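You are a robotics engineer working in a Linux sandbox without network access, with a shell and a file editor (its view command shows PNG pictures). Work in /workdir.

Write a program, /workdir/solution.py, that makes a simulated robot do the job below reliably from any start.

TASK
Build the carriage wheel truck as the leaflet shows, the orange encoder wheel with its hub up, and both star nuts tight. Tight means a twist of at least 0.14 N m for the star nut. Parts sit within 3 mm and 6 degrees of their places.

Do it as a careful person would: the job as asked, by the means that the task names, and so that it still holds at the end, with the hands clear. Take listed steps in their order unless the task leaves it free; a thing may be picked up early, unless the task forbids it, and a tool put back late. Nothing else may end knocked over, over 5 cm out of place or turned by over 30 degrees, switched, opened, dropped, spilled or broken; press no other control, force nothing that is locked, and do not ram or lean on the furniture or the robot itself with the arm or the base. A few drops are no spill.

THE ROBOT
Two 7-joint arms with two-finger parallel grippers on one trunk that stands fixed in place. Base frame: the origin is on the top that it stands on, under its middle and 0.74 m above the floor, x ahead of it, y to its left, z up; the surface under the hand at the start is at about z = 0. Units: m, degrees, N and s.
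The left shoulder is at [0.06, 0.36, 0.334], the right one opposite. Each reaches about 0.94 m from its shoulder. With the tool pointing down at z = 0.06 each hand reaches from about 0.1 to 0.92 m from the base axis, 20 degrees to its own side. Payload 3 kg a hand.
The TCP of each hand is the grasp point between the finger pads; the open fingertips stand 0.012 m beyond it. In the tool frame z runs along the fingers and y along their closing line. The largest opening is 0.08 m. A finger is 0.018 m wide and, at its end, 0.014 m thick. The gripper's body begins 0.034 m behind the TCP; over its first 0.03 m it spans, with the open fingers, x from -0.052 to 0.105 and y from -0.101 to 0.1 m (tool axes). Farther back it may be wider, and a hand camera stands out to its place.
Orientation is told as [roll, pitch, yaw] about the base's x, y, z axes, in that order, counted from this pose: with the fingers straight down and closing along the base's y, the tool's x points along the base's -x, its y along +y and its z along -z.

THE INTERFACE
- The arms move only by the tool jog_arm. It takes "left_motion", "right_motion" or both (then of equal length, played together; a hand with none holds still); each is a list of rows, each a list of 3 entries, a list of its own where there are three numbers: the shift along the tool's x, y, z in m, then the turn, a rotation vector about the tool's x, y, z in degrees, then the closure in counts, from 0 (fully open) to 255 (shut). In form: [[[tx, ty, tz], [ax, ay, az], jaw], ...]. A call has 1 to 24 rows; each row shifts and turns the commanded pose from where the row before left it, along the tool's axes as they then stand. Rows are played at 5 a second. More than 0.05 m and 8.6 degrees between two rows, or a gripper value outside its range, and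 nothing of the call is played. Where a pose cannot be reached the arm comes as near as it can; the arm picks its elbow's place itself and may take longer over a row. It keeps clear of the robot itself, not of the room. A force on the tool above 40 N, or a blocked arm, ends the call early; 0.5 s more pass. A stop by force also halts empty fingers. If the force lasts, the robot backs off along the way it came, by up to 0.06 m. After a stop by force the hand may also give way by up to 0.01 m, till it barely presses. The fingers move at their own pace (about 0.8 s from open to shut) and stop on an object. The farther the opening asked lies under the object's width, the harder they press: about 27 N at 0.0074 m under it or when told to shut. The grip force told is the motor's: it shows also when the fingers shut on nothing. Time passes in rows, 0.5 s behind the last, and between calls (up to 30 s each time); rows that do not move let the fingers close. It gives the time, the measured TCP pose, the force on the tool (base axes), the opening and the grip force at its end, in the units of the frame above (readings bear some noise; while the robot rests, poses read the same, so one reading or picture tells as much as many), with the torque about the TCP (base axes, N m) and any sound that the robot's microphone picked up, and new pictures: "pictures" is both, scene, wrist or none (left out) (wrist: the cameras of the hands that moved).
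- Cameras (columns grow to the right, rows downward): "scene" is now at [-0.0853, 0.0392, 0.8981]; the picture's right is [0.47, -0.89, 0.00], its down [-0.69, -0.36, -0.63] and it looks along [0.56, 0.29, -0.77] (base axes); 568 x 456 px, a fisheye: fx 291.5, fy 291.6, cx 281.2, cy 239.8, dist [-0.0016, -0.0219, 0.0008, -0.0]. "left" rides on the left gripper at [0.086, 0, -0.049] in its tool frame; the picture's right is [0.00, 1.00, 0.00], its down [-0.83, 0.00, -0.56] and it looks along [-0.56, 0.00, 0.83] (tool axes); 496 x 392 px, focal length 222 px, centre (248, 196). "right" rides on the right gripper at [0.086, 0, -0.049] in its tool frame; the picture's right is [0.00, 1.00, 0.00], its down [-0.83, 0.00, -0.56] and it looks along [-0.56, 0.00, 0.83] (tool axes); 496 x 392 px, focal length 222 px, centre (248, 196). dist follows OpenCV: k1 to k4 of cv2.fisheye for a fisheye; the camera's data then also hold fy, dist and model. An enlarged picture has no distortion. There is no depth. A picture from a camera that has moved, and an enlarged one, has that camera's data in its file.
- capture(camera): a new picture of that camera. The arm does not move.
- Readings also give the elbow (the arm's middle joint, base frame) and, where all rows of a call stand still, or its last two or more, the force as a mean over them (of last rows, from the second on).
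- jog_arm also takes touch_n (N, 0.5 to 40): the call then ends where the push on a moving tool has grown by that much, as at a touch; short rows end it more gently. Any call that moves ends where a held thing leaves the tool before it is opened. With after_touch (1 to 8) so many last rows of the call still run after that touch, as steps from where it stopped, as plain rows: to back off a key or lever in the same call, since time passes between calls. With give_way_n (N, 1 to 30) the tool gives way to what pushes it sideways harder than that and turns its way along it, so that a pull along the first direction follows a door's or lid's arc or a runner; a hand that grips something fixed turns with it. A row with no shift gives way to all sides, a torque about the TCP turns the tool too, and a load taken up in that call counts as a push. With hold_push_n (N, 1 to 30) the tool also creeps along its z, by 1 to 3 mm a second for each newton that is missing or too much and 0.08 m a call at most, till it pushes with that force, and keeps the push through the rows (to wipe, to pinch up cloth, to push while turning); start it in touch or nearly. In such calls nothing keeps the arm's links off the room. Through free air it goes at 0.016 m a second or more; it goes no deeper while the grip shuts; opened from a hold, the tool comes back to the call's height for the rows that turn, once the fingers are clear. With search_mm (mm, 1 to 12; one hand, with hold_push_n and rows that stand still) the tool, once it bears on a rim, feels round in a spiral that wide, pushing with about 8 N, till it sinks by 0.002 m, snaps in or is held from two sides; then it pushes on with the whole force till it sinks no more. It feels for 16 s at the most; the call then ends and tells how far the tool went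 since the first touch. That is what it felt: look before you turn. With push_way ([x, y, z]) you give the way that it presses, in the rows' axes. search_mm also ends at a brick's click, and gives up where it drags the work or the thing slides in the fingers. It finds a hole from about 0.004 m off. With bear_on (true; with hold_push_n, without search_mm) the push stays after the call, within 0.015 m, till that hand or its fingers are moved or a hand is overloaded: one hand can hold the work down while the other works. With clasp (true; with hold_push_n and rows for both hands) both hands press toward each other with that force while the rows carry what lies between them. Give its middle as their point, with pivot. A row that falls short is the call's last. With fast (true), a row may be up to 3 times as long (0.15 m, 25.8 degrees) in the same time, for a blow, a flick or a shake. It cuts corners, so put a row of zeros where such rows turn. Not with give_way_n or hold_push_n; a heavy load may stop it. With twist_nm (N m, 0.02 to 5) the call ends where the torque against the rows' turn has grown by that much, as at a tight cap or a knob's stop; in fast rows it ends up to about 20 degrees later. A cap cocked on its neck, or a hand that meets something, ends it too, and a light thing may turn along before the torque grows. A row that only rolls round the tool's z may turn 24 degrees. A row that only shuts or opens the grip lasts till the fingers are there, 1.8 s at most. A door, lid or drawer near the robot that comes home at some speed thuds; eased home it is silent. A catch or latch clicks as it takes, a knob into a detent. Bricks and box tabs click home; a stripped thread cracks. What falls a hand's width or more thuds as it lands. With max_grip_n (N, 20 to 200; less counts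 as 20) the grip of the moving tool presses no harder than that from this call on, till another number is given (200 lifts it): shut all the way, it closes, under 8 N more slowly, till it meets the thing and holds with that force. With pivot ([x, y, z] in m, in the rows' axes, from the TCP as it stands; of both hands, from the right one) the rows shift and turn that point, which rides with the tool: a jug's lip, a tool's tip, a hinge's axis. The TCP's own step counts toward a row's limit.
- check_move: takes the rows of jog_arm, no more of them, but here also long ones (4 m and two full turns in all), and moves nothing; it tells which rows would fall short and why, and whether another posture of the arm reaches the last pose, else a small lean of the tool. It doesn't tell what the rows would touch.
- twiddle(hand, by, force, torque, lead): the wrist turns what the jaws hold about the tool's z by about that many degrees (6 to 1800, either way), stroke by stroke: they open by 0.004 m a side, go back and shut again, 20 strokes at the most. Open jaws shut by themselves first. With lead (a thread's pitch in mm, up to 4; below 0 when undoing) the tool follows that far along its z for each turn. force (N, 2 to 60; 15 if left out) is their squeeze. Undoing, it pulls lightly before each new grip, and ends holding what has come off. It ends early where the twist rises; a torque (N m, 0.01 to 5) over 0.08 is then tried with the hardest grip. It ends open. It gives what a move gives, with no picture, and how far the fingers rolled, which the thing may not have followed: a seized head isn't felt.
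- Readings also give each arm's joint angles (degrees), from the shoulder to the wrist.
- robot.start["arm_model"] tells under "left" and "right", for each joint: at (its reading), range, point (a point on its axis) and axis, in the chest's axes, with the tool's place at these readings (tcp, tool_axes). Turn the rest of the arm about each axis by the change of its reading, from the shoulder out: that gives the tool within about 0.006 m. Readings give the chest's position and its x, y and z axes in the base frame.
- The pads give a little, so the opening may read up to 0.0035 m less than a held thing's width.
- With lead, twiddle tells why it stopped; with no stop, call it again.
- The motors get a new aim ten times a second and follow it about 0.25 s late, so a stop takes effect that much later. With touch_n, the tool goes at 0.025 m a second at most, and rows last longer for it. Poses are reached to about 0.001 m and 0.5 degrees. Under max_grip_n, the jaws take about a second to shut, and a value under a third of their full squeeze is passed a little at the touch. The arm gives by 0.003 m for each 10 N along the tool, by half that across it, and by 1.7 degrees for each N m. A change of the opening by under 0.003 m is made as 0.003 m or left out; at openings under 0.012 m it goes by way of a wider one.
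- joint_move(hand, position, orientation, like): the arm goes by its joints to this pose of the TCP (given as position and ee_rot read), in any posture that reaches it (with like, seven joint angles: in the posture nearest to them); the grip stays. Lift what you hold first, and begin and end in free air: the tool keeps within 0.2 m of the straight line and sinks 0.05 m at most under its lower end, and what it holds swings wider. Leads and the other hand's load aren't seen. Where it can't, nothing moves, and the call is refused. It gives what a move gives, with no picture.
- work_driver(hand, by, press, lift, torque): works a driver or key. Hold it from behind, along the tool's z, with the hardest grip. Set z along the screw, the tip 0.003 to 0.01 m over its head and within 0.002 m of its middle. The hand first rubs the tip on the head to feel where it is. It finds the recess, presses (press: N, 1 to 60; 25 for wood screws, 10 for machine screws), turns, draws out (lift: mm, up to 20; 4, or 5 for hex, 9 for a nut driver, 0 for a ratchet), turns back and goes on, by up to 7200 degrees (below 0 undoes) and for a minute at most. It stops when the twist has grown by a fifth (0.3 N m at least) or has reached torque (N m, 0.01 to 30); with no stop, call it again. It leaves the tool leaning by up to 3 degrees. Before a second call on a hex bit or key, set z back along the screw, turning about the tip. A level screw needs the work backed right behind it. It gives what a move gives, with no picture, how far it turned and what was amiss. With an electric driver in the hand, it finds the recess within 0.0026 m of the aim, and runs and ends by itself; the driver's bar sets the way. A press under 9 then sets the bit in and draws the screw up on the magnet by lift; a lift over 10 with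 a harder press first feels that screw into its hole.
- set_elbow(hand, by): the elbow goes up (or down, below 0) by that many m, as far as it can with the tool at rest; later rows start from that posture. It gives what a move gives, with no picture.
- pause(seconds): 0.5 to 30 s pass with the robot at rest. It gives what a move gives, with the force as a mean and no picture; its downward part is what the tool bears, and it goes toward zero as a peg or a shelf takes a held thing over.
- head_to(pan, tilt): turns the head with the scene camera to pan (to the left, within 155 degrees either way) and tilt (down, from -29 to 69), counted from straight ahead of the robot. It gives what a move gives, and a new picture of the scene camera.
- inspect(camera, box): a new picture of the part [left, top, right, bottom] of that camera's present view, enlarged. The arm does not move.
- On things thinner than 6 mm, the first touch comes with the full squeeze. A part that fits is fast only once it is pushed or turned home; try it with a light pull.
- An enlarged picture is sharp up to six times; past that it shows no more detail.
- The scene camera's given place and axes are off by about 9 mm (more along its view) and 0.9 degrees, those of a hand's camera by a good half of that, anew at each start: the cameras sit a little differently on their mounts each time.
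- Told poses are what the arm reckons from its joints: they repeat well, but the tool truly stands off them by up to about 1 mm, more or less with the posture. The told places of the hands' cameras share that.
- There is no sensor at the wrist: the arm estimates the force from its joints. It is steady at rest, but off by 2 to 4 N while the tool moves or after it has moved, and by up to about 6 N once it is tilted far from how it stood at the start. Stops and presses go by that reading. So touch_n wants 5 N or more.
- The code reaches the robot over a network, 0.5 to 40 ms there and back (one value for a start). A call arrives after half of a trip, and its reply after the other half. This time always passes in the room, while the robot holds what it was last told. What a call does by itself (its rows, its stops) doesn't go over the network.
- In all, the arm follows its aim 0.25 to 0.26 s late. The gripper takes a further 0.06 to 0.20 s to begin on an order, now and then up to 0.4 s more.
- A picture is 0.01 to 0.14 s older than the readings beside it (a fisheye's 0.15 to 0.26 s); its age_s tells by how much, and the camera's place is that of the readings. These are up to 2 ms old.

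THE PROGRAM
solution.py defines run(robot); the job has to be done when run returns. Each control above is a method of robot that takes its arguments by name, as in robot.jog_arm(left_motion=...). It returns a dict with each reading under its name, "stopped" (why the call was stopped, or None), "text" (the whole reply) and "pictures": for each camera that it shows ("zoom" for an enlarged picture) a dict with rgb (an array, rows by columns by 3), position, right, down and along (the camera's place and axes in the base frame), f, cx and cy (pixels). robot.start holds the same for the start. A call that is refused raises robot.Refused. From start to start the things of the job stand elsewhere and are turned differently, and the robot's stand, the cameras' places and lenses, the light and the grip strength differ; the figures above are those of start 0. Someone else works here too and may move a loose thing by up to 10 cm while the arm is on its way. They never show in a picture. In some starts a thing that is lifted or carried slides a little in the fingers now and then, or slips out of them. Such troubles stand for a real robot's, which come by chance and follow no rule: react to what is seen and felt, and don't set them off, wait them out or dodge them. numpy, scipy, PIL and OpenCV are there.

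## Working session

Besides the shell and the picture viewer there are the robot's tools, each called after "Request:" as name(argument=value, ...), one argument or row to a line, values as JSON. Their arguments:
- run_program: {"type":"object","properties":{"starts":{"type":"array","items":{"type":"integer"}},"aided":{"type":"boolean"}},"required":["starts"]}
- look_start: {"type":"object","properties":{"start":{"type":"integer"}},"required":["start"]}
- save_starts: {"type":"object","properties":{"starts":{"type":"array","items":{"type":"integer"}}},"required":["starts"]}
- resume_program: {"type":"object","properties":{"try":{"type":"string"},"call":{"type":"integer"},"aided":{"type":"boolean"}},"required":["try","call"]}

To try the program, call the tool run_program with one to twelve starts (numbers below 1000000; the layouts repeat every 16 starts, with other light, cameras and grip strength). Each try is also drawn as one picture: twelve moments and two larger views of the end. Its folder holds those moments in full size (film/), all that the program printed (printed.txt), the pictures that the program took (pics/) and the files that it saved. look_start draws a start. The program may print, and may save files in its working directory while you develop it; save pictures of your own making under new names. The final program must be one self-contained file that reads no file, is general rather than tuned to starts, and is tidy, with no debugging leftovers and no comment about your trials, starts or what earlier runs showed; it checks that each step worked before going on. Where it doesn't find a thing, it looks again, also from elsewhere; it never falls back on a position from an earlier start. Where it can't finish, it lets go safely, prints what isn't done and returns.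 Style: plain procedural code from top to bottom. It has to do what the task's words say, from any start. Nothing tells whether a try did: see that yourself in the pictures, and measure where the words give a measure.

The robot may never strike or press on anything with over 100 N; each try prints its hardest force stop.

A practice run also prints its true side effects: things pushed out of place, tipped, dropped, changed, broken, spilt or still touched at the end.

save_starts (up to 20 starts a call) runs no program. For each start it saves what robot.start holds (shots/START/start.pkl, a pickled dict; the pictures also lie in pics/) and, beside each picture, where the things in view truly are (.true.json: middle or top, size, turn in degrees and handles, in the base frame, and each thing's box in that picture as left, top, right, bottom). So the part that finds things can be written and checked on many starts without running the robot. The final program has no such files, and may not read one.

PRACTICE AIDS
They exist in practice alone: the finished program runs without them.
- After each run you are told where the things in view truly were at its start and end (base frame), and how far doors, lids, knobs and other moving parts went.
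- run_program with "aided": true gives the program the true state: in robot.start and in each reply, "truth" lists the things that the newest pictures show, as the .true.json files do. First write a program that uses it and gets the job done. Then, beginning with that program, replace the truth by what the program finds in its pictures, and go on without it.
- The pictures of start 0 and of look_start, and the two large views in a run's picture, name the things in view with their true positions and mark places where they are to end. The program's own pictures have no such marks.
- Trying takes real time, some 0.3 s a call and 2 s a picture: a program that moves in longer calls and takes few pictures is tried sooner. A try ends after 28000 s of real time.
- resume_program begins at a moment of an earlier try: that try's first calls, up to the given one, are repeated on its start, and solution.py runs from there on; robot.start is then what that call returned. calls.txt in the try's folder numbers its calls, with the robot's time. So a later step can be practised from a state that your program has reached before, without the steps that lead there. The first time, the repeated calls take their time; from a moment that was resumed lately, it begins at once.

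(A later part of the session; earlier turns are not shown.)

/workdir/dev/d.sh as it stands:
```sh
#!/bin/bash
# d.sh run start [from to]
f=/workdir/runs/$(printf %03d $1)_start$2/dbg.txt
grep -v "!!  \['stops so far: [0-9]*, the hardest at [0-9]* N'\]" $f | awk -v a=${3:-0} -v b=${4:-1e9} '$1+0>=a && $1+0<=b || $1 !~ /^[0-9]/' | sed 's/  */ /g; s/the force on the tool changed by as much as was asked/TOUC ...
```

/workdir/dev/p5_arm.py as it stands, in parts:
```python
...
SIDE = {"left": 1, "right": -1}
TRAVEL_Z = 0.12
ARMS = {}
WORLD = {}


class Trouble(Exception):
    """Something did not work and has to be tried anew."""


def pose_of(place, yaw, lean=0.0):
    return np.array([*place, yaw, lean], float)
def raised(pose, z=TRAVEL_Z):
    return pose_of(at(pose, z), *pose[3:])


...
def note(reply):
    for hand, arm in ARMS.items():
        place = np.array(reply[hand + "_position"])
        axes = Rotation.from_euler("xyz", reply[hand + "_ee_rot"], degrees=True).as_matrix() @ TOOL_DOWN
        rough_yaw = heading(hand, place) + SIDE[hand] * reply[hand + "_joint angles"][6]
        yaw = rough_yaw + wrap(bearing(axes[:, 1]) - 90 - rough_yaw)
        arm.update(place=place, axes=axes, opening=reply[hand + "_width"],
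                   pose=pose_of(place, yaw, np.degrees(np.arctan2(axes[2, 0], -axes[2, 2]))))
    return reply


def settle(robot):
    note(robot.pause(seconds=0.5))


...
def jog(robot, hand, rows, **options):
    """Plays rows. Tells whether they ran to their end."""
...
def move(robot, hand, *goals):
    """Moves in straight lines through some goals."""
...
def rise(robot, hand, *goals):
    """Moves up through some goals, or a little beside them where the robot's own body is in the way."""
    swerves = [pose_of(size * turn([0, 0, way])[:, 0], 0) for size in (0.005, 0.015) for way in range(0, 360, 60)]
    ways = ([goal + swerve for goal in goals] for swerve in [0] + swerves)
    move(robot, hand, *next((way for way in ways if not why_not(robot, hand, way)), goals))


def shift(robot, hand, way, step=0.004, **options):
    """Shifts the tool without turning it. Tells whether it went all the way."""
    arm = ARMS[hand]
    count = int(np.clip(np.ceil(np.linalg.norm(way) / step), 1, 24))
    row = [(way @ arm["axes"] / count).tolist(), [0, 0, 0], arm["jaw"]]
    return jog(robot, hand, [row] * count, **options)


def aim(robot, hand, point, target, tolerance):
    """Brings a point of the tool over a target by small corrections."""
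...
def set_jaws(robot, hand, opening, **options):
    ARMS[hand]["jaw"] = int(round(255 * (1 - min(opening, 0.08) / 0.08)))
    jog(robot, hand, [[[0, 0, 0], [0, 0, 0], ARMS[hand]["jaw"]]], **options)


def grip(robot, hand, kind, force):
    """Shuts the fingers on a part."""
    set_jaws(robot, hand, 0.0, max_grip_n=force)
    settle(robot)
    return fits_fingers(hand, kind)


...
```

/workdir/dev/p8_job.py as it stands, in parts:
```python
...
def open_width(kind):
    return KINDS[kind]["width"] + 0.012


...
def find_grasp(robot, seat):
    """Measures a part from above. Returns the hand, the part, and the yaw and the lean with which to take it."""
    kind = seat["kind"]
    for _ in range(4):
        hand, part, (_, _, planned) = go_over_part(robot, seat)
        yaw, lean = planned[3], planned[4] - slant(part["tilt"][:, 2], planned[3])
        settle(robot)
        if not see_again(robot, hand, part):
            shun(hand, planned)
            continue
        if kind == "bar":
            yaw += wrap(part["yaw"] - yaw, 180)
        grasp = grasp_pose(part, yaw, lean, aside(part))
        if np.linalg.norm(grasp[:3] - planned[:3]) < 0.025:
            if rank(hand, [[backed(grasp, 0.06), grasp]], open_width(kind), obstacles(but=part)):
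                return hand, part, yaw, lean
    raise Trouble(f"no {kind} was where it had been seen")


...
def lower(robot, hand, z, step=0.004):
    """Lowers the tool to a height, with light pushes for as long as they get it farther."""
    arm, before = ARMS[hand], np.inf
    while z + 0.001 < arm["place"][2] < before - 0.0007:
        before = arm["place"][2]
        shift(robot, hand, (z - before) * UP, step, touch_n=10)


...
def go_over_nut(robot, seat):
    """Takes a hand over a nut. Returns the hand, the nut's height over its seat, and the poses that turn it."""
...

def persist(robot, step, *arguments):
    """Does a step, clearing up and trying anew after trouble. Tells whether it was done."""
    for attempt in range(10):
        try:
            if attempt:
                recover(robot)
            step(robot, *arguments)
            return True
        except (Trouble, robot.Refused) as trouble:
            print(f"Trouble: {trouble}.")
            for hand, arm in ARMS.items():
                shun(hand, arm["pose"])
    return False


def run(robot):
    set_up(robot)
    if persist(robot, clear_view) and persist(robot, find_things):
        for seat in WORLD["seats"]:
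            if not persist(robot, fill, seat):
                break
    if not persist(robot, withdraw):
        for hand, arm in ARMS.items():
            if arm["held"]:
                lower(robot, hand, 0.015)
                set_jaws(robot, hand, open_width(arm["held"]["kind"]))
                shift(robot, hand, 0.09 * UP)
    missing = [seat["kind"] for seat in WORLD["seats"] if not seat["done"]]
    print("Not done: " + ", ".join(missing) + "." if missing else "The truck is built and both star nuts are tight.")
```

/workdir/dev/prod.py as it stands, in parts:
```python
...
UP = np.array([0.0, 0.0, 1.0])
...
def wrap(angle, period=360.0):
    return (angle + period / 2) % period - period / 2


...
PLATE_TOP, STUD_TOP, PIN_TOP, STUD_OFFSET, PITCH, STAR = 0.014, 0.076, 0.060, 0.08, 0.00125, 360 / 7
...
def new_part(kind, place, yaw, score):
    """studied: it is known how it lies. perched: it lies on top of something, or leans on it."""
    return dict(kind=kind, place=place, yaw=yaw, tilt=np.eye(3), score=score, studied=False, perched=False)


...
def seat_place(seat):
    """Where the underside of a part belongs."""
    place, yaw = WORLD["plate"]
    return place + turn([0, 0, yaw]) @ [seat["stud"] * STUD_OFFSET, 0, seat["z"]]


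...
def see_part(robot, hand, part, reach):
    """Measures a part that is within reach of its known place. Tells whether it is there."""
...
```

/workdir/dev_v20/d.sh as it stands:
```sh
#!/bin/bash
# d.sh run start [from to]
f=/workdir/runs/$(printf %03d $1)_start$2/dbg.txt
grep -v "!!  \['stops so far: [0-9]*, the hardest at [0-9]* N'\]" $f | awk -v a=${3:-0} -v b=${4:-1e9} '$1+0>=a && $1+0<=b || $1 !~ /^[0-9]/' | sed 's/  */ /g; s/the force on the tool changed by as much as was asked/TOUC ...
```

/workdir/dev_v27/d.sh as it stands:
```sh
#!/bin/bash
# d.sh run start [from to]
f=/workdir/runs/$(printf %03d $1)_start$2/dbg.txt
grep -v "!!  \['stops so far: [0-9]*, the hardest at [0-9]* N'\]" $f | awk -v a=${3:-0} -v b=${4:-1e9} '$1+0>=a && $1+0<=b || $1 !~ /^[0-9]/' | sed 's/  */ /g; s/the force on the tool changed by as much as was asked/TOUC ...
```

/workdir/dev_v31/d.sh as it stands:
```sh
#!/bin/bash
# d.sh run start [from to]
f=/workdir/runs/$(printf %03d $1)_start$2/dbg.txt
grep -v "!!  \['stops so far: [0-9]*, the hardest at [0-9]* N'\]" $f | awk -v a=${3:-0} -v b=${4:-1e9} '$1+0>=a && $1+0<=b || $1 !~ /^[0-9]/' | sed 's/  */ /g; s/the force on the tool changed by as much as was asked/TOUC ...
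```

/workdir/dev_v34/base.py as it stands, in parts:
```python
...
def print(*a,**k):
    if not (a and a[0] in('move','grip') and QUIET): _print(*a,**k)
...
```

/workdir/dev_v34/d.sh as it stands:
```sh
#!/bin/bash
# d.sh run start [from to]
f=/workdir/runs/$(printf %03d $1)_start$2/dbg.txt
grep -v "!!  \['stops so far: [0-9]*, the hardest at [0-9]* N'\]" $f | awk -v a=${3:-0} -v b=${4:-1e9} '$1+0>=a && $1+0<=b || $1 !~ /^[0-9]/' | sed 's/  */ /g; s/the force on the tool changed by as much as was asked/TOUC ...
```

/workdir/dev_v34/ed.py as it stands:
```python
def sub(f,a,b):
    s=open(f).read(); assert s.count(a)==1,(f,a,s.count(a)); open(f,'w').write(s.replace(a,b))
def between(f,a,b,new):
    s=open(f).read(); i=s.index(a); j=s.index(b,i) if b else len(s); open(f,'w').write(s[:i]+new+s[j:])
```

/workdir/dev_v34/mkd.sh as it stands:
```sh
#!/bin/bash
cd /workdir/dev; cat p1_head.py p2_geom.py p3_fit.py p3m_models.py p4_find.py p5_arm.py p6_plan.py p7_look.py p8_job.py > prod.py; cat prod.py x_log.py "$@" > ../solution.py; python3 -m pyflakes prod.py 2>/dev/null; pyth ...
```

Request:
run_program(
  starts=[72,73,74,75,76,77,78,79,80,81,82,83],
)

```text
start 72: the program ran to its end; ended at 1078 s after 946 calls; force stops 0; side effects: none; picture: runs/036_start72/film.png
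truly, at the start (base frame, m): truck plate middle [0.3, 0.101, 0.038], turned -90.0 degrees; grooved wheel middle [0.412, 0.187, 0.009], turned 69.0 degrees; grooved wheel middle [0.352, -0.199, 0.009], turned 165.0 degrees; encoder wheel middle [0.424, -0.01, 0.013], turned 16.0 degrees; keeper bar middle [0.088, 0.129, 0.005], turned -95.0 degrees; star nut middle [0.191, 0.119, 0.008], turned 143.0 degrees; star nut middle [0.229, -0.074, 0.008], turned -64.0 degrees; leaflet middle [0.624, 0.08, 0.133], turned -84.0 degrees
truly, at the end (base frame, m): truck plate middle [0.297, 0.099, 0.038], turned -89.0 degrees; grooved wheel middle [0.298, 0.019, 0.033], turned 12.0 degrees; grooved wheel middle [0.295, 0.179, 0.033], turned -155.0 degrees; encoder wheel middle [0.297, 0.099, 0.039], turned 66.0 degrees; keeper bar middle [0.296, 0.099, 0.057], turned -89.0 degrees; star nut middle [0.298, 0.019, 0.071], turned 98.0 degrees; star nut middle [0.295, 0.179, 0.071], turned -92.0 degrees
75 Trouble: the spacer is no longer there.
108 Trouble: the spacer has slipped out of the fingers.
770 Trouble: no nut was found in reach.
1078 The truck is built and both star nuts are tight.
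real 1187 cpu 71 pics 169 checks 100 calls 946 elbow 0.39

start 73: the program ran to its end; ended at 1029 s after 865 calls; force stops 0; side effects: none; picture: runs/036_start73/film.png
truly, at the start (base frame, m): truck plate middle [0.293, -0.056, 0.038], turned -87.0 degrees; brass spacer middle [0.382, 0.182, 0.005], turned 28.0 degrees; grooved wheel middle [0.4, -0.189, 0.009], turned 63.0 degrees; brass spacer middle [0.358, -0.303, 0.005], turned -142.0 degrees; grooved wheel middle [0.279, -0.496, 0.009], turned 156.0 degrees; encoder wheel middle [0.322, -0.231, 0.013], turned -11.0 degrees; keeper bar middle [0.423, -0.035, 0.005], turned -81.0 degrees; star nut middle [0.331, 0.298, 0.008], turned 11.0 degrees; star nut middle [0.298, -0.325, 0.008], turned 99.0 degrees; leaflet middle [0.614, -0.065, 0.133], turned -75.0 degrees
truly, at the end (base frame, m): truck plate middle [0.291, -0.055, 0.038], turned -89.0 degrees; grooved wheel middle [0.293, -0.135, 0.033], turned 107.0 degrees; grooved wheel middle [0.288, 0.025, 0.033], turned -129.0 degrees; keeper bar middle [0.29, -0.054, 0.057], turned -89.0 degrees; star nut middle [0.293, -0.135, 0.071], turned 1.0 degrees; star nut middle [0.289, 0.025, 0.071], turned 112.0 degrees; eyelet bar middle [0.42, 0.85, 0.014], turned -96.0 degrees
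1029 The truck is built and both star nuts are tight.
real 1181 cpu 63 pics 155 checks 82 calls 865 elbow 0.42

start 74: the program ran to its end; ended at 1010 s after 902 calls; force stops 0; side effects: none; picture: runs/036_start74/film.png
truly, at the start (base frame, m): truck plate middle [0.341, 0.097, 0.038], turned -7.0 degrees; grooved wheel middle [0.416, 0.275, 0.009], turned -35.0 degrees; grooved wheel middle [0.224, -0.278, 0.009], turned -158.0 degrees; encoder wheel middle [0.106, 0.077, 0.013], turned -75.0 degrees; keeper bar middle [0.423, -0.078, 0.005], turned 75.0 degrees; star nut middle [0.346, 0.347, 0.008], turned -166.0 degrees; star nut middle [0.532, -0.122, 0.008], turned -126.0 degrees; leaflet middle [0.66, 0.209, 0.133], turned -92.0 degrees
truly, at the end (base frame, m): truck plate middle [0.341, 0.097, 0.038], turned -7.0 degrees; grooved wheel middle [0.421, 0.087, 0.033], turned -60.0 degrees; grooved wheel middle [0.262, 0.106, 0.033], turned -133.0 degrees; keeper bar middle [0.341, 0.096, 0.057], turned 173.0 degrees; star nut middle [0.262, 0.106, 0.071], turned -158.0 degrees; star nut middle [0.421, 0.087, 0.071], turned 169.0 degrees
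694 Trouble: the nut is no longer there.
1010 The truck is built and both star nuts are tight.
real 1107 cpu 53 pics 161 checks 86 calls 902 elbow 0.40

start 75: the program ran to its end; ended at 1028 s after 860 calls; force stops 0; side effects: none; picture: runs/036_start75/film.png
truly, at the start (base frame, m): truck plate middle [0.258, 0.038, 0.038], turned -94.0 degrees; grooved wheel middle [0.113, 0.213, 0.009], turned 134.0 degrees; brass spacer middle [0.493, 0.041, 0.005], turned -111.0 degrees; brass spacer middle [0.553, -0.241, 0.005], turned 118.0 degrees; grooved wheel middle [0.35, -0.243, 0.009], turned 60.0 degrees; encoder wheel middle [0.156, -0.09, 0.013], turned 41.0 degrees; keeper bar middle [0.434, 0.096, 0.005], turned 100.0 degrees; star nut middle [0.211, 0.208, 0.008], turned 91.0 degrees; star nut middle [0.439, -0.055, 0.008], turned 11.0 degrees; leaflet middle [0.648, 0.014, 0.133], turned -94.0 degrees
truly, at the end (base frame, m): truck plate middle [0.258, 0.037, 0.038], turned -95.0 degrees; grooved wheel middle [0.264, 0.117, 0.033], turned -127.0 degrees; brass spacer middle [0.264, 0.117, 0.047], turned -30.0 degrees; grooved wheel middle [0.251, -0.043, 0.033], turned 97.0 degrees; keeper bar middle [0.257, 0.037, 0.057], turned 85.0 degrees; star nut middle [0.251, -0.042, 0.071], turned 89.0 degrees; star nut middle [0.264, 0.117, 0.071], turned -7.0 degrees
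198 Trouble: the fingers did not get round the wheel.
1028 The truck is built and both star nuts are tight.
real 1114 cpu 55 pics 157 checks 115 calls 860 elbow 0.42

start 76: the program ran to its end; ended at 997 s after 851 calls; force stops 0; side effects: none; picture: runs/036_start76/film.png
truly, at the start (base frame, m): truck plate middle [0.339, 0.179, 0.038], turned -90.0 degrees; grooved wheel middle [0.321, -0.02, 0.009], turned -20.0 degrees; grooved wheel middle [0.373, -0.174, 0.009], turned 130.0 degrees; encoder wheel middle [0.265, -0.296, 0.013], turned 74.0 degrees; keeper bar middle [0.464, 0.173, 0.005], turned -94.0 degrees; star nut middle [0.382, 0.38, 0.008], turned -13.0 degrees; star nut middle [0.194, -0.137, 0.008], turned 176.0 degrees; leaflet middle [0.645, 0.145, 0.133], turned -92.0 degrees
truly, at the end (base frame, m): truck plate middle [0.336, 0.177, 0.038], turned -90.0 degrees; grooved wheel middle [0.336, 0.098, 0.033], turned -23.0 degrees; grooved wheel middle [0.337, 0.257, 0.033], turned 170.0 degrees; keeper bar middle [0.335, 0.177, 0.057], turned -90.0 degrees; star nut middle [0.336, 0.097, 0.071], turned -45.0 degrees; star nut middle [0.336, 0.257, 0.071], turned -174.0 degrees
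997 The truck is built and both star nuts are tight.
real 1189 cpu 55 pics 150 checks 61 calls 851 elbow 0.43

start 77: the program ran to its end; ended at 943 s after 821 calls; force stops 0; side effects: none; picture: runs/036_start77/film.png
truly, at the start (base frame, m): truck plate middle [0.27, -0.023, 0.038], turned -88.0 degrees; brass spacer middle [0.441, 0.19, 0.005], turned -42.0 degrees; grooved wheel middle [0.387, 0.122, 0.009], turned -180.0 degrees; brass spacer middle [0.428, -0.195, 0.005], turned -180.0 degrees; brass spacer middle [0.335, -0.259, 0.005], turned 73.0 degrees; grooved wheel middle [0.154, 0.019, 0.009], turned -131.0 degrees; encoder wheel middle [0.398, -0.259, 0.013], turned -172.0 degrees; keeper bar middle [0.412, -0.064, 0.005], turned -77.0 degrees; star nut middle [0.307, 0.352, 0.008], turned 7.0 degrees; star nut middle [0.357, -0.42, 0.008], turned 146.0 degrees; leaflet middle [0.64, -0.038, 0.133], turned -90.0 degrees
truly, at the end (base frame, m): truck plate middle [0.269, -0.023, 0.038], turned -89.0 degrees; brass spacer middle [0.27, -0.103, 0.047], turned -73.0 degrees; grooved wheel middle [0.27, -0.103, 0.033], turned 176.0 degrees; grooved wheel middle [0.267, 0.058, 0.033], turned -83.0 degrees; encoder wheel middle [0.268, -0.023, 0.039], turned -131.0 degrees; keeper bar middle [0.268, -0.022, 0.057], turned -89.0 degrees; star nut middle [0.267, 0.057, 0.071], turned 0.0 degrees; star nut middle [0.27, -0.103, 0.071], turned -138.0 degrees
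943 The truck is built and both star nuts are tight.
real 1115 cpu 47 pics 149 checks 79 calls 821 elbow 0.38

start 78: the program ran to its end; ended at 984 s after 863 calls; force stops 0; side effects: none; picture: runs/036_start78/film.png
truly, at the start (base frame, m): truck plate middle [0.201, 0.013, 0.038], turned 18.0 degrees; grooved wheel middle [0.362, 0.205, 0.009], turned -163.0 degrees; grooved wheel middle [0.124, -0.146, 0.009], turned 127.0 degrees; encoder wheel middle [0.22, -0.125, 0.013], turned 105.0 degrees; keeper bar middle [0.315, -0.219, 0.005], turned -114.0 degrees; star nut middle [0.3, 0.382, 0.008], turned 114.0 degrees; star nut middle [0.462, -0.194, 0.008], turned 175.0 degrees; leaflet middle [0.639, 0.105, 0.133], turned -96.0 degrees
truly, at the end (base frame, m): truck plate middle [0.203, 0.015, 0.038], turned 18.0 degrees; grooved wheel middle [0.126, -0.011, 0.033], turned 68.0 degrees; grooved wheel middle [0.279, 0.04, 0.033], turned 168.0 degrees; encoder wheel middle [0.203, 0.015, 0.039], turned -136.0 degrees; keeper bar middle [0.203, 0.015, 0.057], turned -162.0 degrees; star nut middle [0.279, 0.04, 0.071], turned -23.0 degrees; star nut middle [0.127, -0.011, 0.071], turned 142.0 degrees
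277 Trouble: the spacer is no longer there.
984 The truck is built and both star nuts are tight.
real 1097 cpu 50 pics 159 checks 91 calls 863 elbow 0.52

start 79: the program ran to its end; ended at 1071 s after 914 calls; force stops 0; side effects: none; picture: runs/036_start79/film.png
truly, at the start (base frame, m): truck plate middle [0.295, 0.163, 0.038], turned -86.0 degrees; brass spacer middle [0.389, 0.278, 0.005], turned 10.0 degrees; grooved wheel middle [0.128, 0.076, 0.009], turned 109.0 degrees; grooved wheel middle [0.421, -0.241, 0.009], turned -76.0 degrees; encoder wheel middle [0.283, -0.084, 0.013], turned 116.0 degrees; keeper bar middle [0.403, 0.089, 0.005], turned -104.0 degrees; star nut middle [0.395, 0.345, 0.008], turned -48.0 degrees; star nut middle [0.124, -0.094, 0.008], turned 54.0 degrees; leaflet middle [0.609, 0.081, 0.133], turned -94.0 degrees
truly, at the end (base frame, m): truck plate middle [0.294, 0.165, 0.038], turned -87.0 degrees; grooved wheel middle [0.289, 0.244, 0.033], turned 69.0 degrees; grooved wheel middle [0.298, 0.086, 0.033], turned -65.0 degrees; keeper bar middle [0.293, 0.165, 0.057], turned -87.0 degrees; star nut middle [0.298, 0.085, 0.071], turned -123.0 degrees; star nut middle [0.289, 0.245, 0.071], turned 49.0 degrees
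39 Trouble: the spacer is no longer there.
122 Trouble: the arm fell short.
386 Trouble: the bar has slipped out of the fingers.
1071 The truck is built and both star nuts are tight.
real 1284 cpu 64 pics 166 checks 87 calls 914 elbow 0.36

start 80: the program ran to its end; ended at 1125 s after 930 calls; force stops 0; side effects: none; picture: runs/036_start80/film.png
truly, at the start (base frame, m): truck plate middle [0.318, 0.087, 0.038], turned -88.0 degrees; grooved wheel middle [0.435, 0.226, 0.009], turned 141.0 degrees; brass spacer middle [0.42, -0.176, 0.005], turned 131.0 degrees; brass spacer middle [0.501, -0.175, 0.005], turned -76.0 degrees; grooved wheel middle [0.3, -0.136, 0.009], turned -40.0 degrees; encoder wheel middle [0.282, -0.368, 0.013], turned 124.0 degrees; keeper bar middle [0.446, -0.015, 0.005], turned 113.0 degrees; star nut middle [0.193, 0.124, 0.008], turned 74.0 degrees; star nut middle [0.139, 0.008, 0.008], turned -166.0 degrees; leaflet middle [0.619, 0.202, 0.133], turned -89.0 degrees
truly, at the end (base frame, m): truck plate middle [0.317, 0.087, 0.038], turned -88.0 degrees; brass spacer middle [0.316, 0.167, 0.047], turned 170.0 degrees; grooved wheel middle [0.315, 0.167, 0.033], turned 45.0 degrees; grooved wheel middle [0.32, 0.007, 0.033], turned 6.0 degrees; encoder wheel middle [0.317, 0.087, 0.039], turned 136.0 degrees; keeper bar middle [0.317, 0.088, 0.057], turned 92.0 degrees; star nut middle [0.315, 0.167, 0.071], turned 139.0 degrees; star nut middle [0.32, 0.007, 0.071], turned 101.0 degrees
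140 Trouble: the wheel has slipped out of the fingers.
320 Trouble: the arm fell short.
413 Trouble: the fingers did not get round the encoder.
1125 The truck is built and both star nuts are tight.
real 1157 cpu 67 pics 166 checks 94 calls 930 elbow 0.39

start 81: the program ran to its end; ended at 985 s after 854 calls; force stops 0; side effects: none; picture: runs/036_start81/film.png
truly, at the start (base frame, m): truck plate middle [0.259, -0.104, 0.038], turned 47.0 degrees; brass spacer middle [0.405, -0.156, 0.005], turned -43.0 degrees; grooved wheel middle [0.168, 0.067, 0.009], turned -2.0 degrees; brass spacer middle [0.456, -0.137, 0.005], turned 37.0 degrees; brass spacer middle [0.415, -0.23, 0.005], turned 14.0 degrees; grooved wheel middle [0.352, -0.293, 0.009], turned 151.0 degrees; encoder wheel middle [0.301, -0.412, 0.013], turned -66.0 degrees; keeper bar middle [0.441, 0.01, 0.005], turned -101.0 degrees; star nut middle [0.352, 0.18, 0.008], turned 168.0 degrees; star nut middle [0.25, -0.334, 0.008], turned -177.0 degrees; leaflet middle [0.647, -0.066, 0.133], turned -89.0 degrees
truly, at the end (base frame, m): truck plate middle [0.257, -0.104, 0.038], turned 48.0 degrees; grooved wheel middle [0.203, -0.164, 0.033], turned -6.0 degrees; grooved wheel middle [0.311, -0.045, 0.033], turned 162.0 degrees; keeper bar middle [0.257, -0.105, 0.057], turned -132.0 degrees; star nut middle [0.203, -0.164, 0.071], turned 98.0 degrees; star nut middle [0.311, -0.045, 0.071], turned -176.0 degrees; eyelet bar middle [0.42, 0.85, 0.014], turned -96.0 degrees
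985 The truck is built and both star nuts are tight.
real 1093 cpu 51 pics 155 checks 72 calls 854 elbow 0.44

start 82: the program ran to its end; ended at 1034 s after 891 calls; force stops 0; side effects: none; picture: runs/036_start82/film.png
truly, at the start (base frame, m): truck plate middle [0.281, 0.006, 0.038], turned -91.0 degrees; grooved wheel middle [0.188, 0.142, 0.009], turned 169.0 degrees; grooved wheel middle [0.115, 0.038, 0.009], turned 149.0 degrees; encoder wheel middle [0.491, -0.345, 0.013], turned -157.0 degrees; keeper bar middle [0.373, -0.078, 0.005], turned 97.0 degrees; star nut middle [0.148, 0.209, 0.008], turned -163.0 degrees; star nut middle [0.264, -0.334, 0.008], turned -170.0 degrees; leaflet middle [0.626, 0.059, 0.133], turned -87.0 degrees
truly, at the end (base frame, m): truck plate middle [0.279, 0.006, 0.038], turned -93.0 degrees; grooved wheel middle [0.274, -0.075, 0.033], turned 144.0 degrees; grooved wheel middle [0.282, 0.085, 0.033], turned 118.0 degrees; keeper bar middle [0.279, 0.007, 0.057], turned 87.0 degrees; star nut middle [0.275, -0.074, 0.071], turned 167.0 degrees; star nut middle [0.283, 0.086, 0.071], turned 100.0 degrees
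295 Trouble: the arm fell short.
1034 The truck is built and both star nuts are tight.
real 1198 cpu 61 pics 162 checks 103 calls 891 elbow 0.41

start 83: the program ran to its end; ended at 1165 s after 1130 calls; force stops 0; side effects: none; picture: runs/036_start83/film.png
truly, at the start (base frame, m): truck plate middle [0.175, 0.137, 0.038], turned -50.0 degrees; brass spacer middle [0.433, 0.075, 0.005], turned -69.0 degrees; brass spacer middle [0.326, 0.312, 0.005], turned 80.0 degrees; grooved wheel middle [0.464, 0.422, 0.009], turned -115.0 degrees; brass spacer middle [0.423, 0.006, 0.005], turned -118.0 degrees; brass spacer middle [0.499, -0.016, 0.005], turned -173.0 degrees; grooved wheel middle [0.369, -0.143, 0.009], turned 156.0 degrees; encoder wheel middle [0.147, -0.185, 0.013], turned -91.0 degrees; keeper bar middle [0.438, 0.257, 0.005], turned -69.0 degrees; star nut middle [0.329, 0.126, 0.008], turned -162.0 degrees; star nut middle [0.23, -0.092, 0.008], turned 50.0 degrees; leaflet middle [0.646, 0.099, 0.133], turned -93.0 degrees
truly, at the end (base frame, m): truck plate middle [0.175, 0.136, 0.038], turned -50.0 degrees; grooved wheel middle [0.227, 0.076, 0.033], turned 177.0 degrees; grooved wheel middle [0.123, 0.198, 0.033], turned 160.0 degrees; encoder wheel middle [0.175, 0.137, 0.039], turned -47.0 degrees; keeper bar middle [0.175, 0.137, 0.057], turned -50.0 degrees; star nut middle [0.226, 0.075, 0.071], turned -85.0 degrees; star nut middle [0.123, 0.197, 0.071], turned -60.0 degrees
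106 Trouble: the stud is out of reach with this grip.
360 Trouble: the stud is out of reach with this grip.
817 Trouble: the arm fell short.
1165 The truck is built and both star nuts are tight.
real 1333 cpu 62 pics 178 checks 187 calls 1130 elbow 0.28
```

```bash
cd /workdir/dev; echo == 72; W=190 ./d.sh 36 72 715 810; echo == 75; W=220 ./d.sh 36 75 184 215; echo == 80;  W=220 ./d.sh 36 80 400 432
```

```text
== 72
 724.2 #708 part True nut [299.47 20.25 63.92] 31.4 v132 sh 0.83
 739.1 #715 part True nut [299.3 20.39 63.28] 6.1 v133 sh 0.80
 754.1 #722 part True nut [299.29 20.21 62.9 ] 31.6 v134 sh 0.79
 766.3 #729 part True nut [299.34 20.1 62.5 ] 32.0 v135 sh 0.79
 769.1 #733 goto right [245.4 103.4 135.0 y179.8 l0.0] of 60 checks 89 elbows [[6, 31, 66], [4, -20, 62]]
 770.1 #735 plate right [299.6 100.11 0.26] 89.52 v136 sh 0.35 0.35
 770.1 #736 seat nut 0.08 v137 sh 0.67
 770.1 #736 fill ('nut', 1)
 770.1 #736 pick ('nut', 1)
 770.1 #736 look_about
 770.1 #736 >>> Trouble: no nut was found in reach.
 770.1 #736 recover
 772.6 #737 fill ('nut', 1)
 772.6 #737 pick ('nut', 1)
 772.6 #737 survey
 781.6 #747 stock 137 nut(225,-76)2.6 spa(291,102)1.6
 781.6 #747 look_about
 794.4 #751 goto left [355.0 105.0 135.0 y-0.5 l0.0] of 54 checks 91 elbows [[-1, 20, 61], [-12, -56, 52]]
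 795.4 #753 plate left [298.78 100. 0.31] 89.79 v138 sh 0.69 0.70
 798.5 #755 goto left [225.0 -76.0 17.0 y-84.3 l0.0] of 56 checks 92 elbows [[-1, 20, 61], [-12, -56, 52]]
 799.5 #757 stock 139 nut(230,-71)2.6
 799.5 #758 part True nut [228.25 -74.11 -0.13] 26.1 v140 sh 0.86
 802.9 #762 part True nut [228.3 -74.21 -0.08] 26.1 v141 sh 0.83
 802.9 #762 aim [-0.4 0.11 1.08]
 807.7 #766 held True [ 0.01 0.01 16.68] lean -0.6 skew 109.69 w 0.0307 v142 sh 0.87
 809.4 #769 put_on left ('nut', 1)
 809.4 #769 thread_on left ('nut', 1)
== 75
 190.5 #218 goto right [119.0 212.9 15.9 y-20.9 l15.0] of 64 checks 55 elbows [[1, 34, 66], [12, -17, 59]]
 191.6 #220 stock 39 whe(119,211)3.6 nut(206,209)2.2
 191.6 #221 part True wheel [112.68 212.62 -0.24] 0.1 v40 sh 0.99
 194.8 #225 part True wheel [112.26 212.54 -0.09] 0.1 v41 sh 0.97
 196.7 #227 aim [ 0.27 0.39 -0.44]
 198.5 #228 !! ["right hand out of reach, approached as far as the arm can: row 6 (row 6: the arm would meet the robot's body; short by 0.004 m and 0.0 degrees)"] [('[116.6 210.3 34.4 y-21.3 l14.7]', 0.064, [1.2, -1.3, 2
 198.5 #228 >>> Trouble: the fingers did not get round the wheel.
 198.5 #228 recover
 201.4 #231 fill ('wheel', 1)
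 201.4 #231 pick ('wheel', 1)
 201.4 #231 look_about
 214.8 #238 goto left [304.8 29.4 135.0 y-4.4 l0.0] of 58 checks 58 elbows [[10, 29, 65], [-6, -42, 63]]
== 80
 412.4 #419 aim [0.87 0.21 1.6 ]
 413.2 #420 !! ["right hand out of reach, approached as far as the arm can: row 1 (row 1: the arm would meet the robot's body; short by 0.004 m and 0.0 degrees)"] [('[291.4 -367.6 62.8 y0.3 l15.0]', 0.0281, [-0.9, 1.4, 0
 413.2 #420 >>> Trouble: the fingers did not get round the encoder.
 413.2 #420 recover
 415.3 #423 fill ('encoder', 0)
 415.3 #423 pick ('encoder', 0)
 415.3 #423 look_about
 431.0 #430 goto left [256.4 85.2 135.0 y-178.1 l0.0] of 56 checks 63 elbows [[-9, 24, 60], [-12, -54, 54]]
```

```bash
cd /workdir/dev; grep -h -B3 "the arm fell short" ../runs/03[56]_start*/dbg.txt | sed 's/  */ /g' | cut -c1-330; echo == 83; W=200 ./d.sh 36 83 800 850
```

```text
 117.8 #126 pick ('wheel', -1)
 117.8 #126 look_about
 125.8 #154 !! ["left hand out of reach, approached as far as the arm can: row 13 (row 13: the arm would meet the robot's body; short by 0.002 m and 4.0 degrees)"] [('[302.7 143.0 127.4 y-86.8 l15.1]', 0.064, [-1.2, 0.7, -1.1])]
 125.8 #154 >>> Trouble: the arm fell short.
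--
 87.5 #76 stock 14 nut(404,196)2.9 spa(324,245)3.3
 87.5 #77 part True spacer [324.99 243.23 -0.23] 1.1 v15 sh 0.93
 90.0 #79 !! ['left hand out of reach, approached as far as the arm can: row 1 (row 1: joint 4 at its end (1 is at the shoulder); short by 0.022 m and 0.0 degrees)'] [('[325.3 243.0 70.7 y-69.4 l0.1]', 0.0297, [-0.3, 0.6, -0.1])]
 90.0 #79 >>> Trouble: the arm fell short.
--
 118.7 #120 lowered [291.0 242.2 47.3 y-57.2 l-0.3] to 47.0
 118.7 #120 let_go left
 121.5 #128 !! ["left hand out of reach, approached as far as the arm can: row 2 (row 2: the arm would meet the robot's body; short by 0.01 m and 6.0 degrees)"] [('[299.7 233.1 122.4 y-49.5 l1.4]', 0.0269, [-1.7, 1.8, -1.0])]
 121.5 #128 >>> Trouble: the arm fell short.
--
 315.5 #316 pick ('spacer', 1)
 315.5 #316 look_about
 319.6 #319 !! ["left hand out of reach, approached as far as the arm can: row 8 (row 8: the arm would meet the robot's body; short by 0.007 m and 0.0 degrees)"] [('[320.6 385.3 123.5 y0.4 l0.0]', 0.0299, [-0.6, -0.3, 0.5])]
 319.6 #319 >>> Trouble: the arm fell short.
--
 289.1 #306 aim [-0.18 -0.28 -0.82]
 293.4 #310 held True [ 0.89 0.04 13.57] lean 0.3 skew 0.00 w 0.0169 v65 sh 1.00
 295.1 #313 !! ['left hand out of reach, approached as far as the arm can: row 2 (row 2: the arm would meet the other arm; short by 0.012 m and 0.0 degrees)'] [('[176.2 -205.5 109.8 y-109.0 l0.1]', 0.0169, [1.1, 0.5, -1.1])]
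 295.1 #313 >>> Trouble: the arm fell short.
--
 803.2 #852 plate right [174.76 136.81 0.35] 130.31 v142 sh 0.37 0.37
 803.2 #853 seat nut 7.99 v143 sh 0.97
 817.2 #881 !! ['right hand out of reach, approached as far as the arm can: row 8 (row 8: joint 1, 2 at its end (1 is at the shoulder); short by 0.022 m and 2.0 degrees)'] [('[185.2 118.1 121.4 y266.9 l15.1]', 0.0439, [0.3, -0.1, -1.5])]
 817.2 #881 >>> Trouble: the arm fell short.
== 83
 802.2 #850 goto right [215.0 174.4 135.0 y40.2 l0.0] of 58 checks 156 elbows [[2, 33, 66], [16, -20, 60]]
 803.2 #852 plate right [174.76 136.81 0.35] 130.31 v142 sh 0.37 0.37
 803.2 #853 seat nut 7.99 v143 sh 0.97
 817.2 #881 !! ['right hand out of reach, approached as far as the arm can: row 8 (row 8: joint 1, 2 at its end (1 is at the shoulder); short by 0.022 m and 2.0 degrees)'] [('[185.2 118.1 121.4 y266.9
 817.2 #881 >>> Trouble: the arm fell short.
 817.2 #881 recover
 818.2 #882 fill ('nut', 1)
 818.2 #882 tighten ('nut', 1)
 838.8 #890 goto left [120.2 90.5 135.0 y-139.7 l15.0] of 41 checks 183 elbows [[-6, 38, 64], [-10, -62, 45]]
 839.8 #892 plate left [174.59 136.83 0.23] 130.45 v144 sh 0.69 0.69
 839.8 #893 seat nut 7.39 v145 sh 0.76
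 844.3 #895 goto left [122.7 197.7 82.1 y-116.0 l30.0] of 11 checks 184 elbows [[-14, 30, 59], [-10, -62, 45]]
```

```bash
cd /workdir/dev; cat > e43.py <<'EOF'
from ed import *
sub('p8_job.py','''    raise Trouble(f"no {kind} was where it had been seen")
''','''    WORLD["dropped"].add(kind)
    raise Trouble(f"no {kind} lay upright where it had been seen")
''')
sub('p8_job.py','''def persist(robot, step, *arguments):''','''def release(robot):
    """The last resort: lowers what a hand holds until it touches, and lets go of it there."""
    for hand, arm in ARMS.items():
        if arm["held"]:
            kind, arm["held"] = arm["held"]["kind"], None
            lower(robot, hand, 0.015)
            set_jaws(robot, hand, open_width(kind))
            shift(robot, hand, 0.09 * UP)


def persist(robot, step, *arguments):''')
between('p8_job.py','''        for hand, arm in ARMS.items():
            if arm["held"]:
                lower(robot, hand, 0.015)''','''    missing =''','''        persist(robot, release)
''')
sub('p8_job.py','''except (Trouble, robot.Refused) as trouble:''','''except Exception as trouble:''')
sub('p8_job.py','''"""Does a step, clearing up and trying anew after trouble. Tells whether it was done."""''','''"""Does a step, clearing up and trying anew after trouble of any kind. Tells whether it was done."""''')
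sub('p5_arm.py','''TRAVEL_Z = 0.12
ARMS = {}
WORLD = {}
''','''TRAVEL_Z = 0.12

# For each hand: its pose and opening, what it holds, how its camera is mounted, and the poses that it shuns.
ARMS = {}

# plate, leaflet: place and yaw. measured_by: the hand that measured the plate last. seats: where the parts belong.
# loose: the parts lying about. lost: the hand that lost a part, and where. dropped: the kinds that may lie overturned.
# head_error: the head camera's offset. leeway: how much nearer than usual a hand may go to the leaflet.
WORLD = {}
''')
EOF
PYTHONPATH=. python3 e43.py
cat > x_tight.py <<'EOF'


def test_nut(robot,seat):
    hand,height,(_,start,end)=go_over_nut(robot,seat);arm=ARMS[hand]
    move(robot,hand,raised(start,start[2]+0.02));settle(robot)
    aim(robot,hand,np.zeros(3),start[:3]+0.018*UP,0.0004);shift(robot,hand,-0.018*UP,touch_n=9);settle(robot)
    def yaw():
        nut=new_part("nut",seat_place(seat),0.0,1.0);see_part(robot,hand,nut,0.003);return nut['yaw']
    def m(): return np.array(note(robot.pause(seconds=0.5))[hand+'_moment'])[2]
    def stroke(deg):
        out=[]
        for i in range(deg):
            jog(robot,hand,[[[0,0,0],(-UP@arm['axes']*2.0).tolist(),arm['jaw']]]);out.append(m())
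        return np.array(out)
    free=stroke(3).mean();move(robot,hand,start);settle(robot)
    y0=yaw();grip(robot,hand,'nut',200);g=ST['last'][hand+'_finger_force'];ms=[]
    for i in range(20):
        ms.append(stroke(1)[0]-free)
        if ms[-1]>0.2: break
    set_jaws(robot,hand,open_width('nut'));move(robot,hand,start);settle(robot);y1=yaw()
    print('TEST grip',g,'twist',np.round(ms,2),'nut turned %.1f'%wrap(y1-y0,STAR))
    rise(robot,hand,raised(arm['pose']))
_job=_run
def _run(robot):
    _job(robot)
    for seat in WORLD['seats'][-2:]: persist(robot,test_nut,seat)
    persist(robot,withdraw)
EOF
./mkd.sh x_tight.py; tail -32 prod.py
```

```text
1825 prod.py
        if arm["held"]:
            kind, arm["held"] = arm["held"]["kind"], None
            lower(robot, hand, 0.015)
            set_jaws(robot, hand, open_width(kind))
            shift(robot, hand, 0.09 * UP)


def persist(robot, step, *arguments):
    """Does a step, clearing up and trying anew after trouble of any kind. Tells whether it was done."""
    for attempt in range(10):
        try:
            if attempt:
                recover(robot)
            step(robot, *arguments)
            return True
        except Exception as trouble:
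            print(f"Trouble: {trouble}.")
            for hand, arm in ARMS.items():
                shun(hand, arm["pose"])
    return False


def run(robot):
    set_up(robot)
    if persist(robot, clear_view) and persist(robot, find_things):
        for seat in WORLD["seats"]:
            if not persist(robot, fill, seat):
                break
    if not persist(robot, withdraw):
        persist(robot, release)
    missing = [seat["kind"] for seat in WORLD["seats"] if not seat["done"]]
    print("Not done: " + ", ".join(missing) + "." if missing else "The truck is built and both star nuts are tight.")
```

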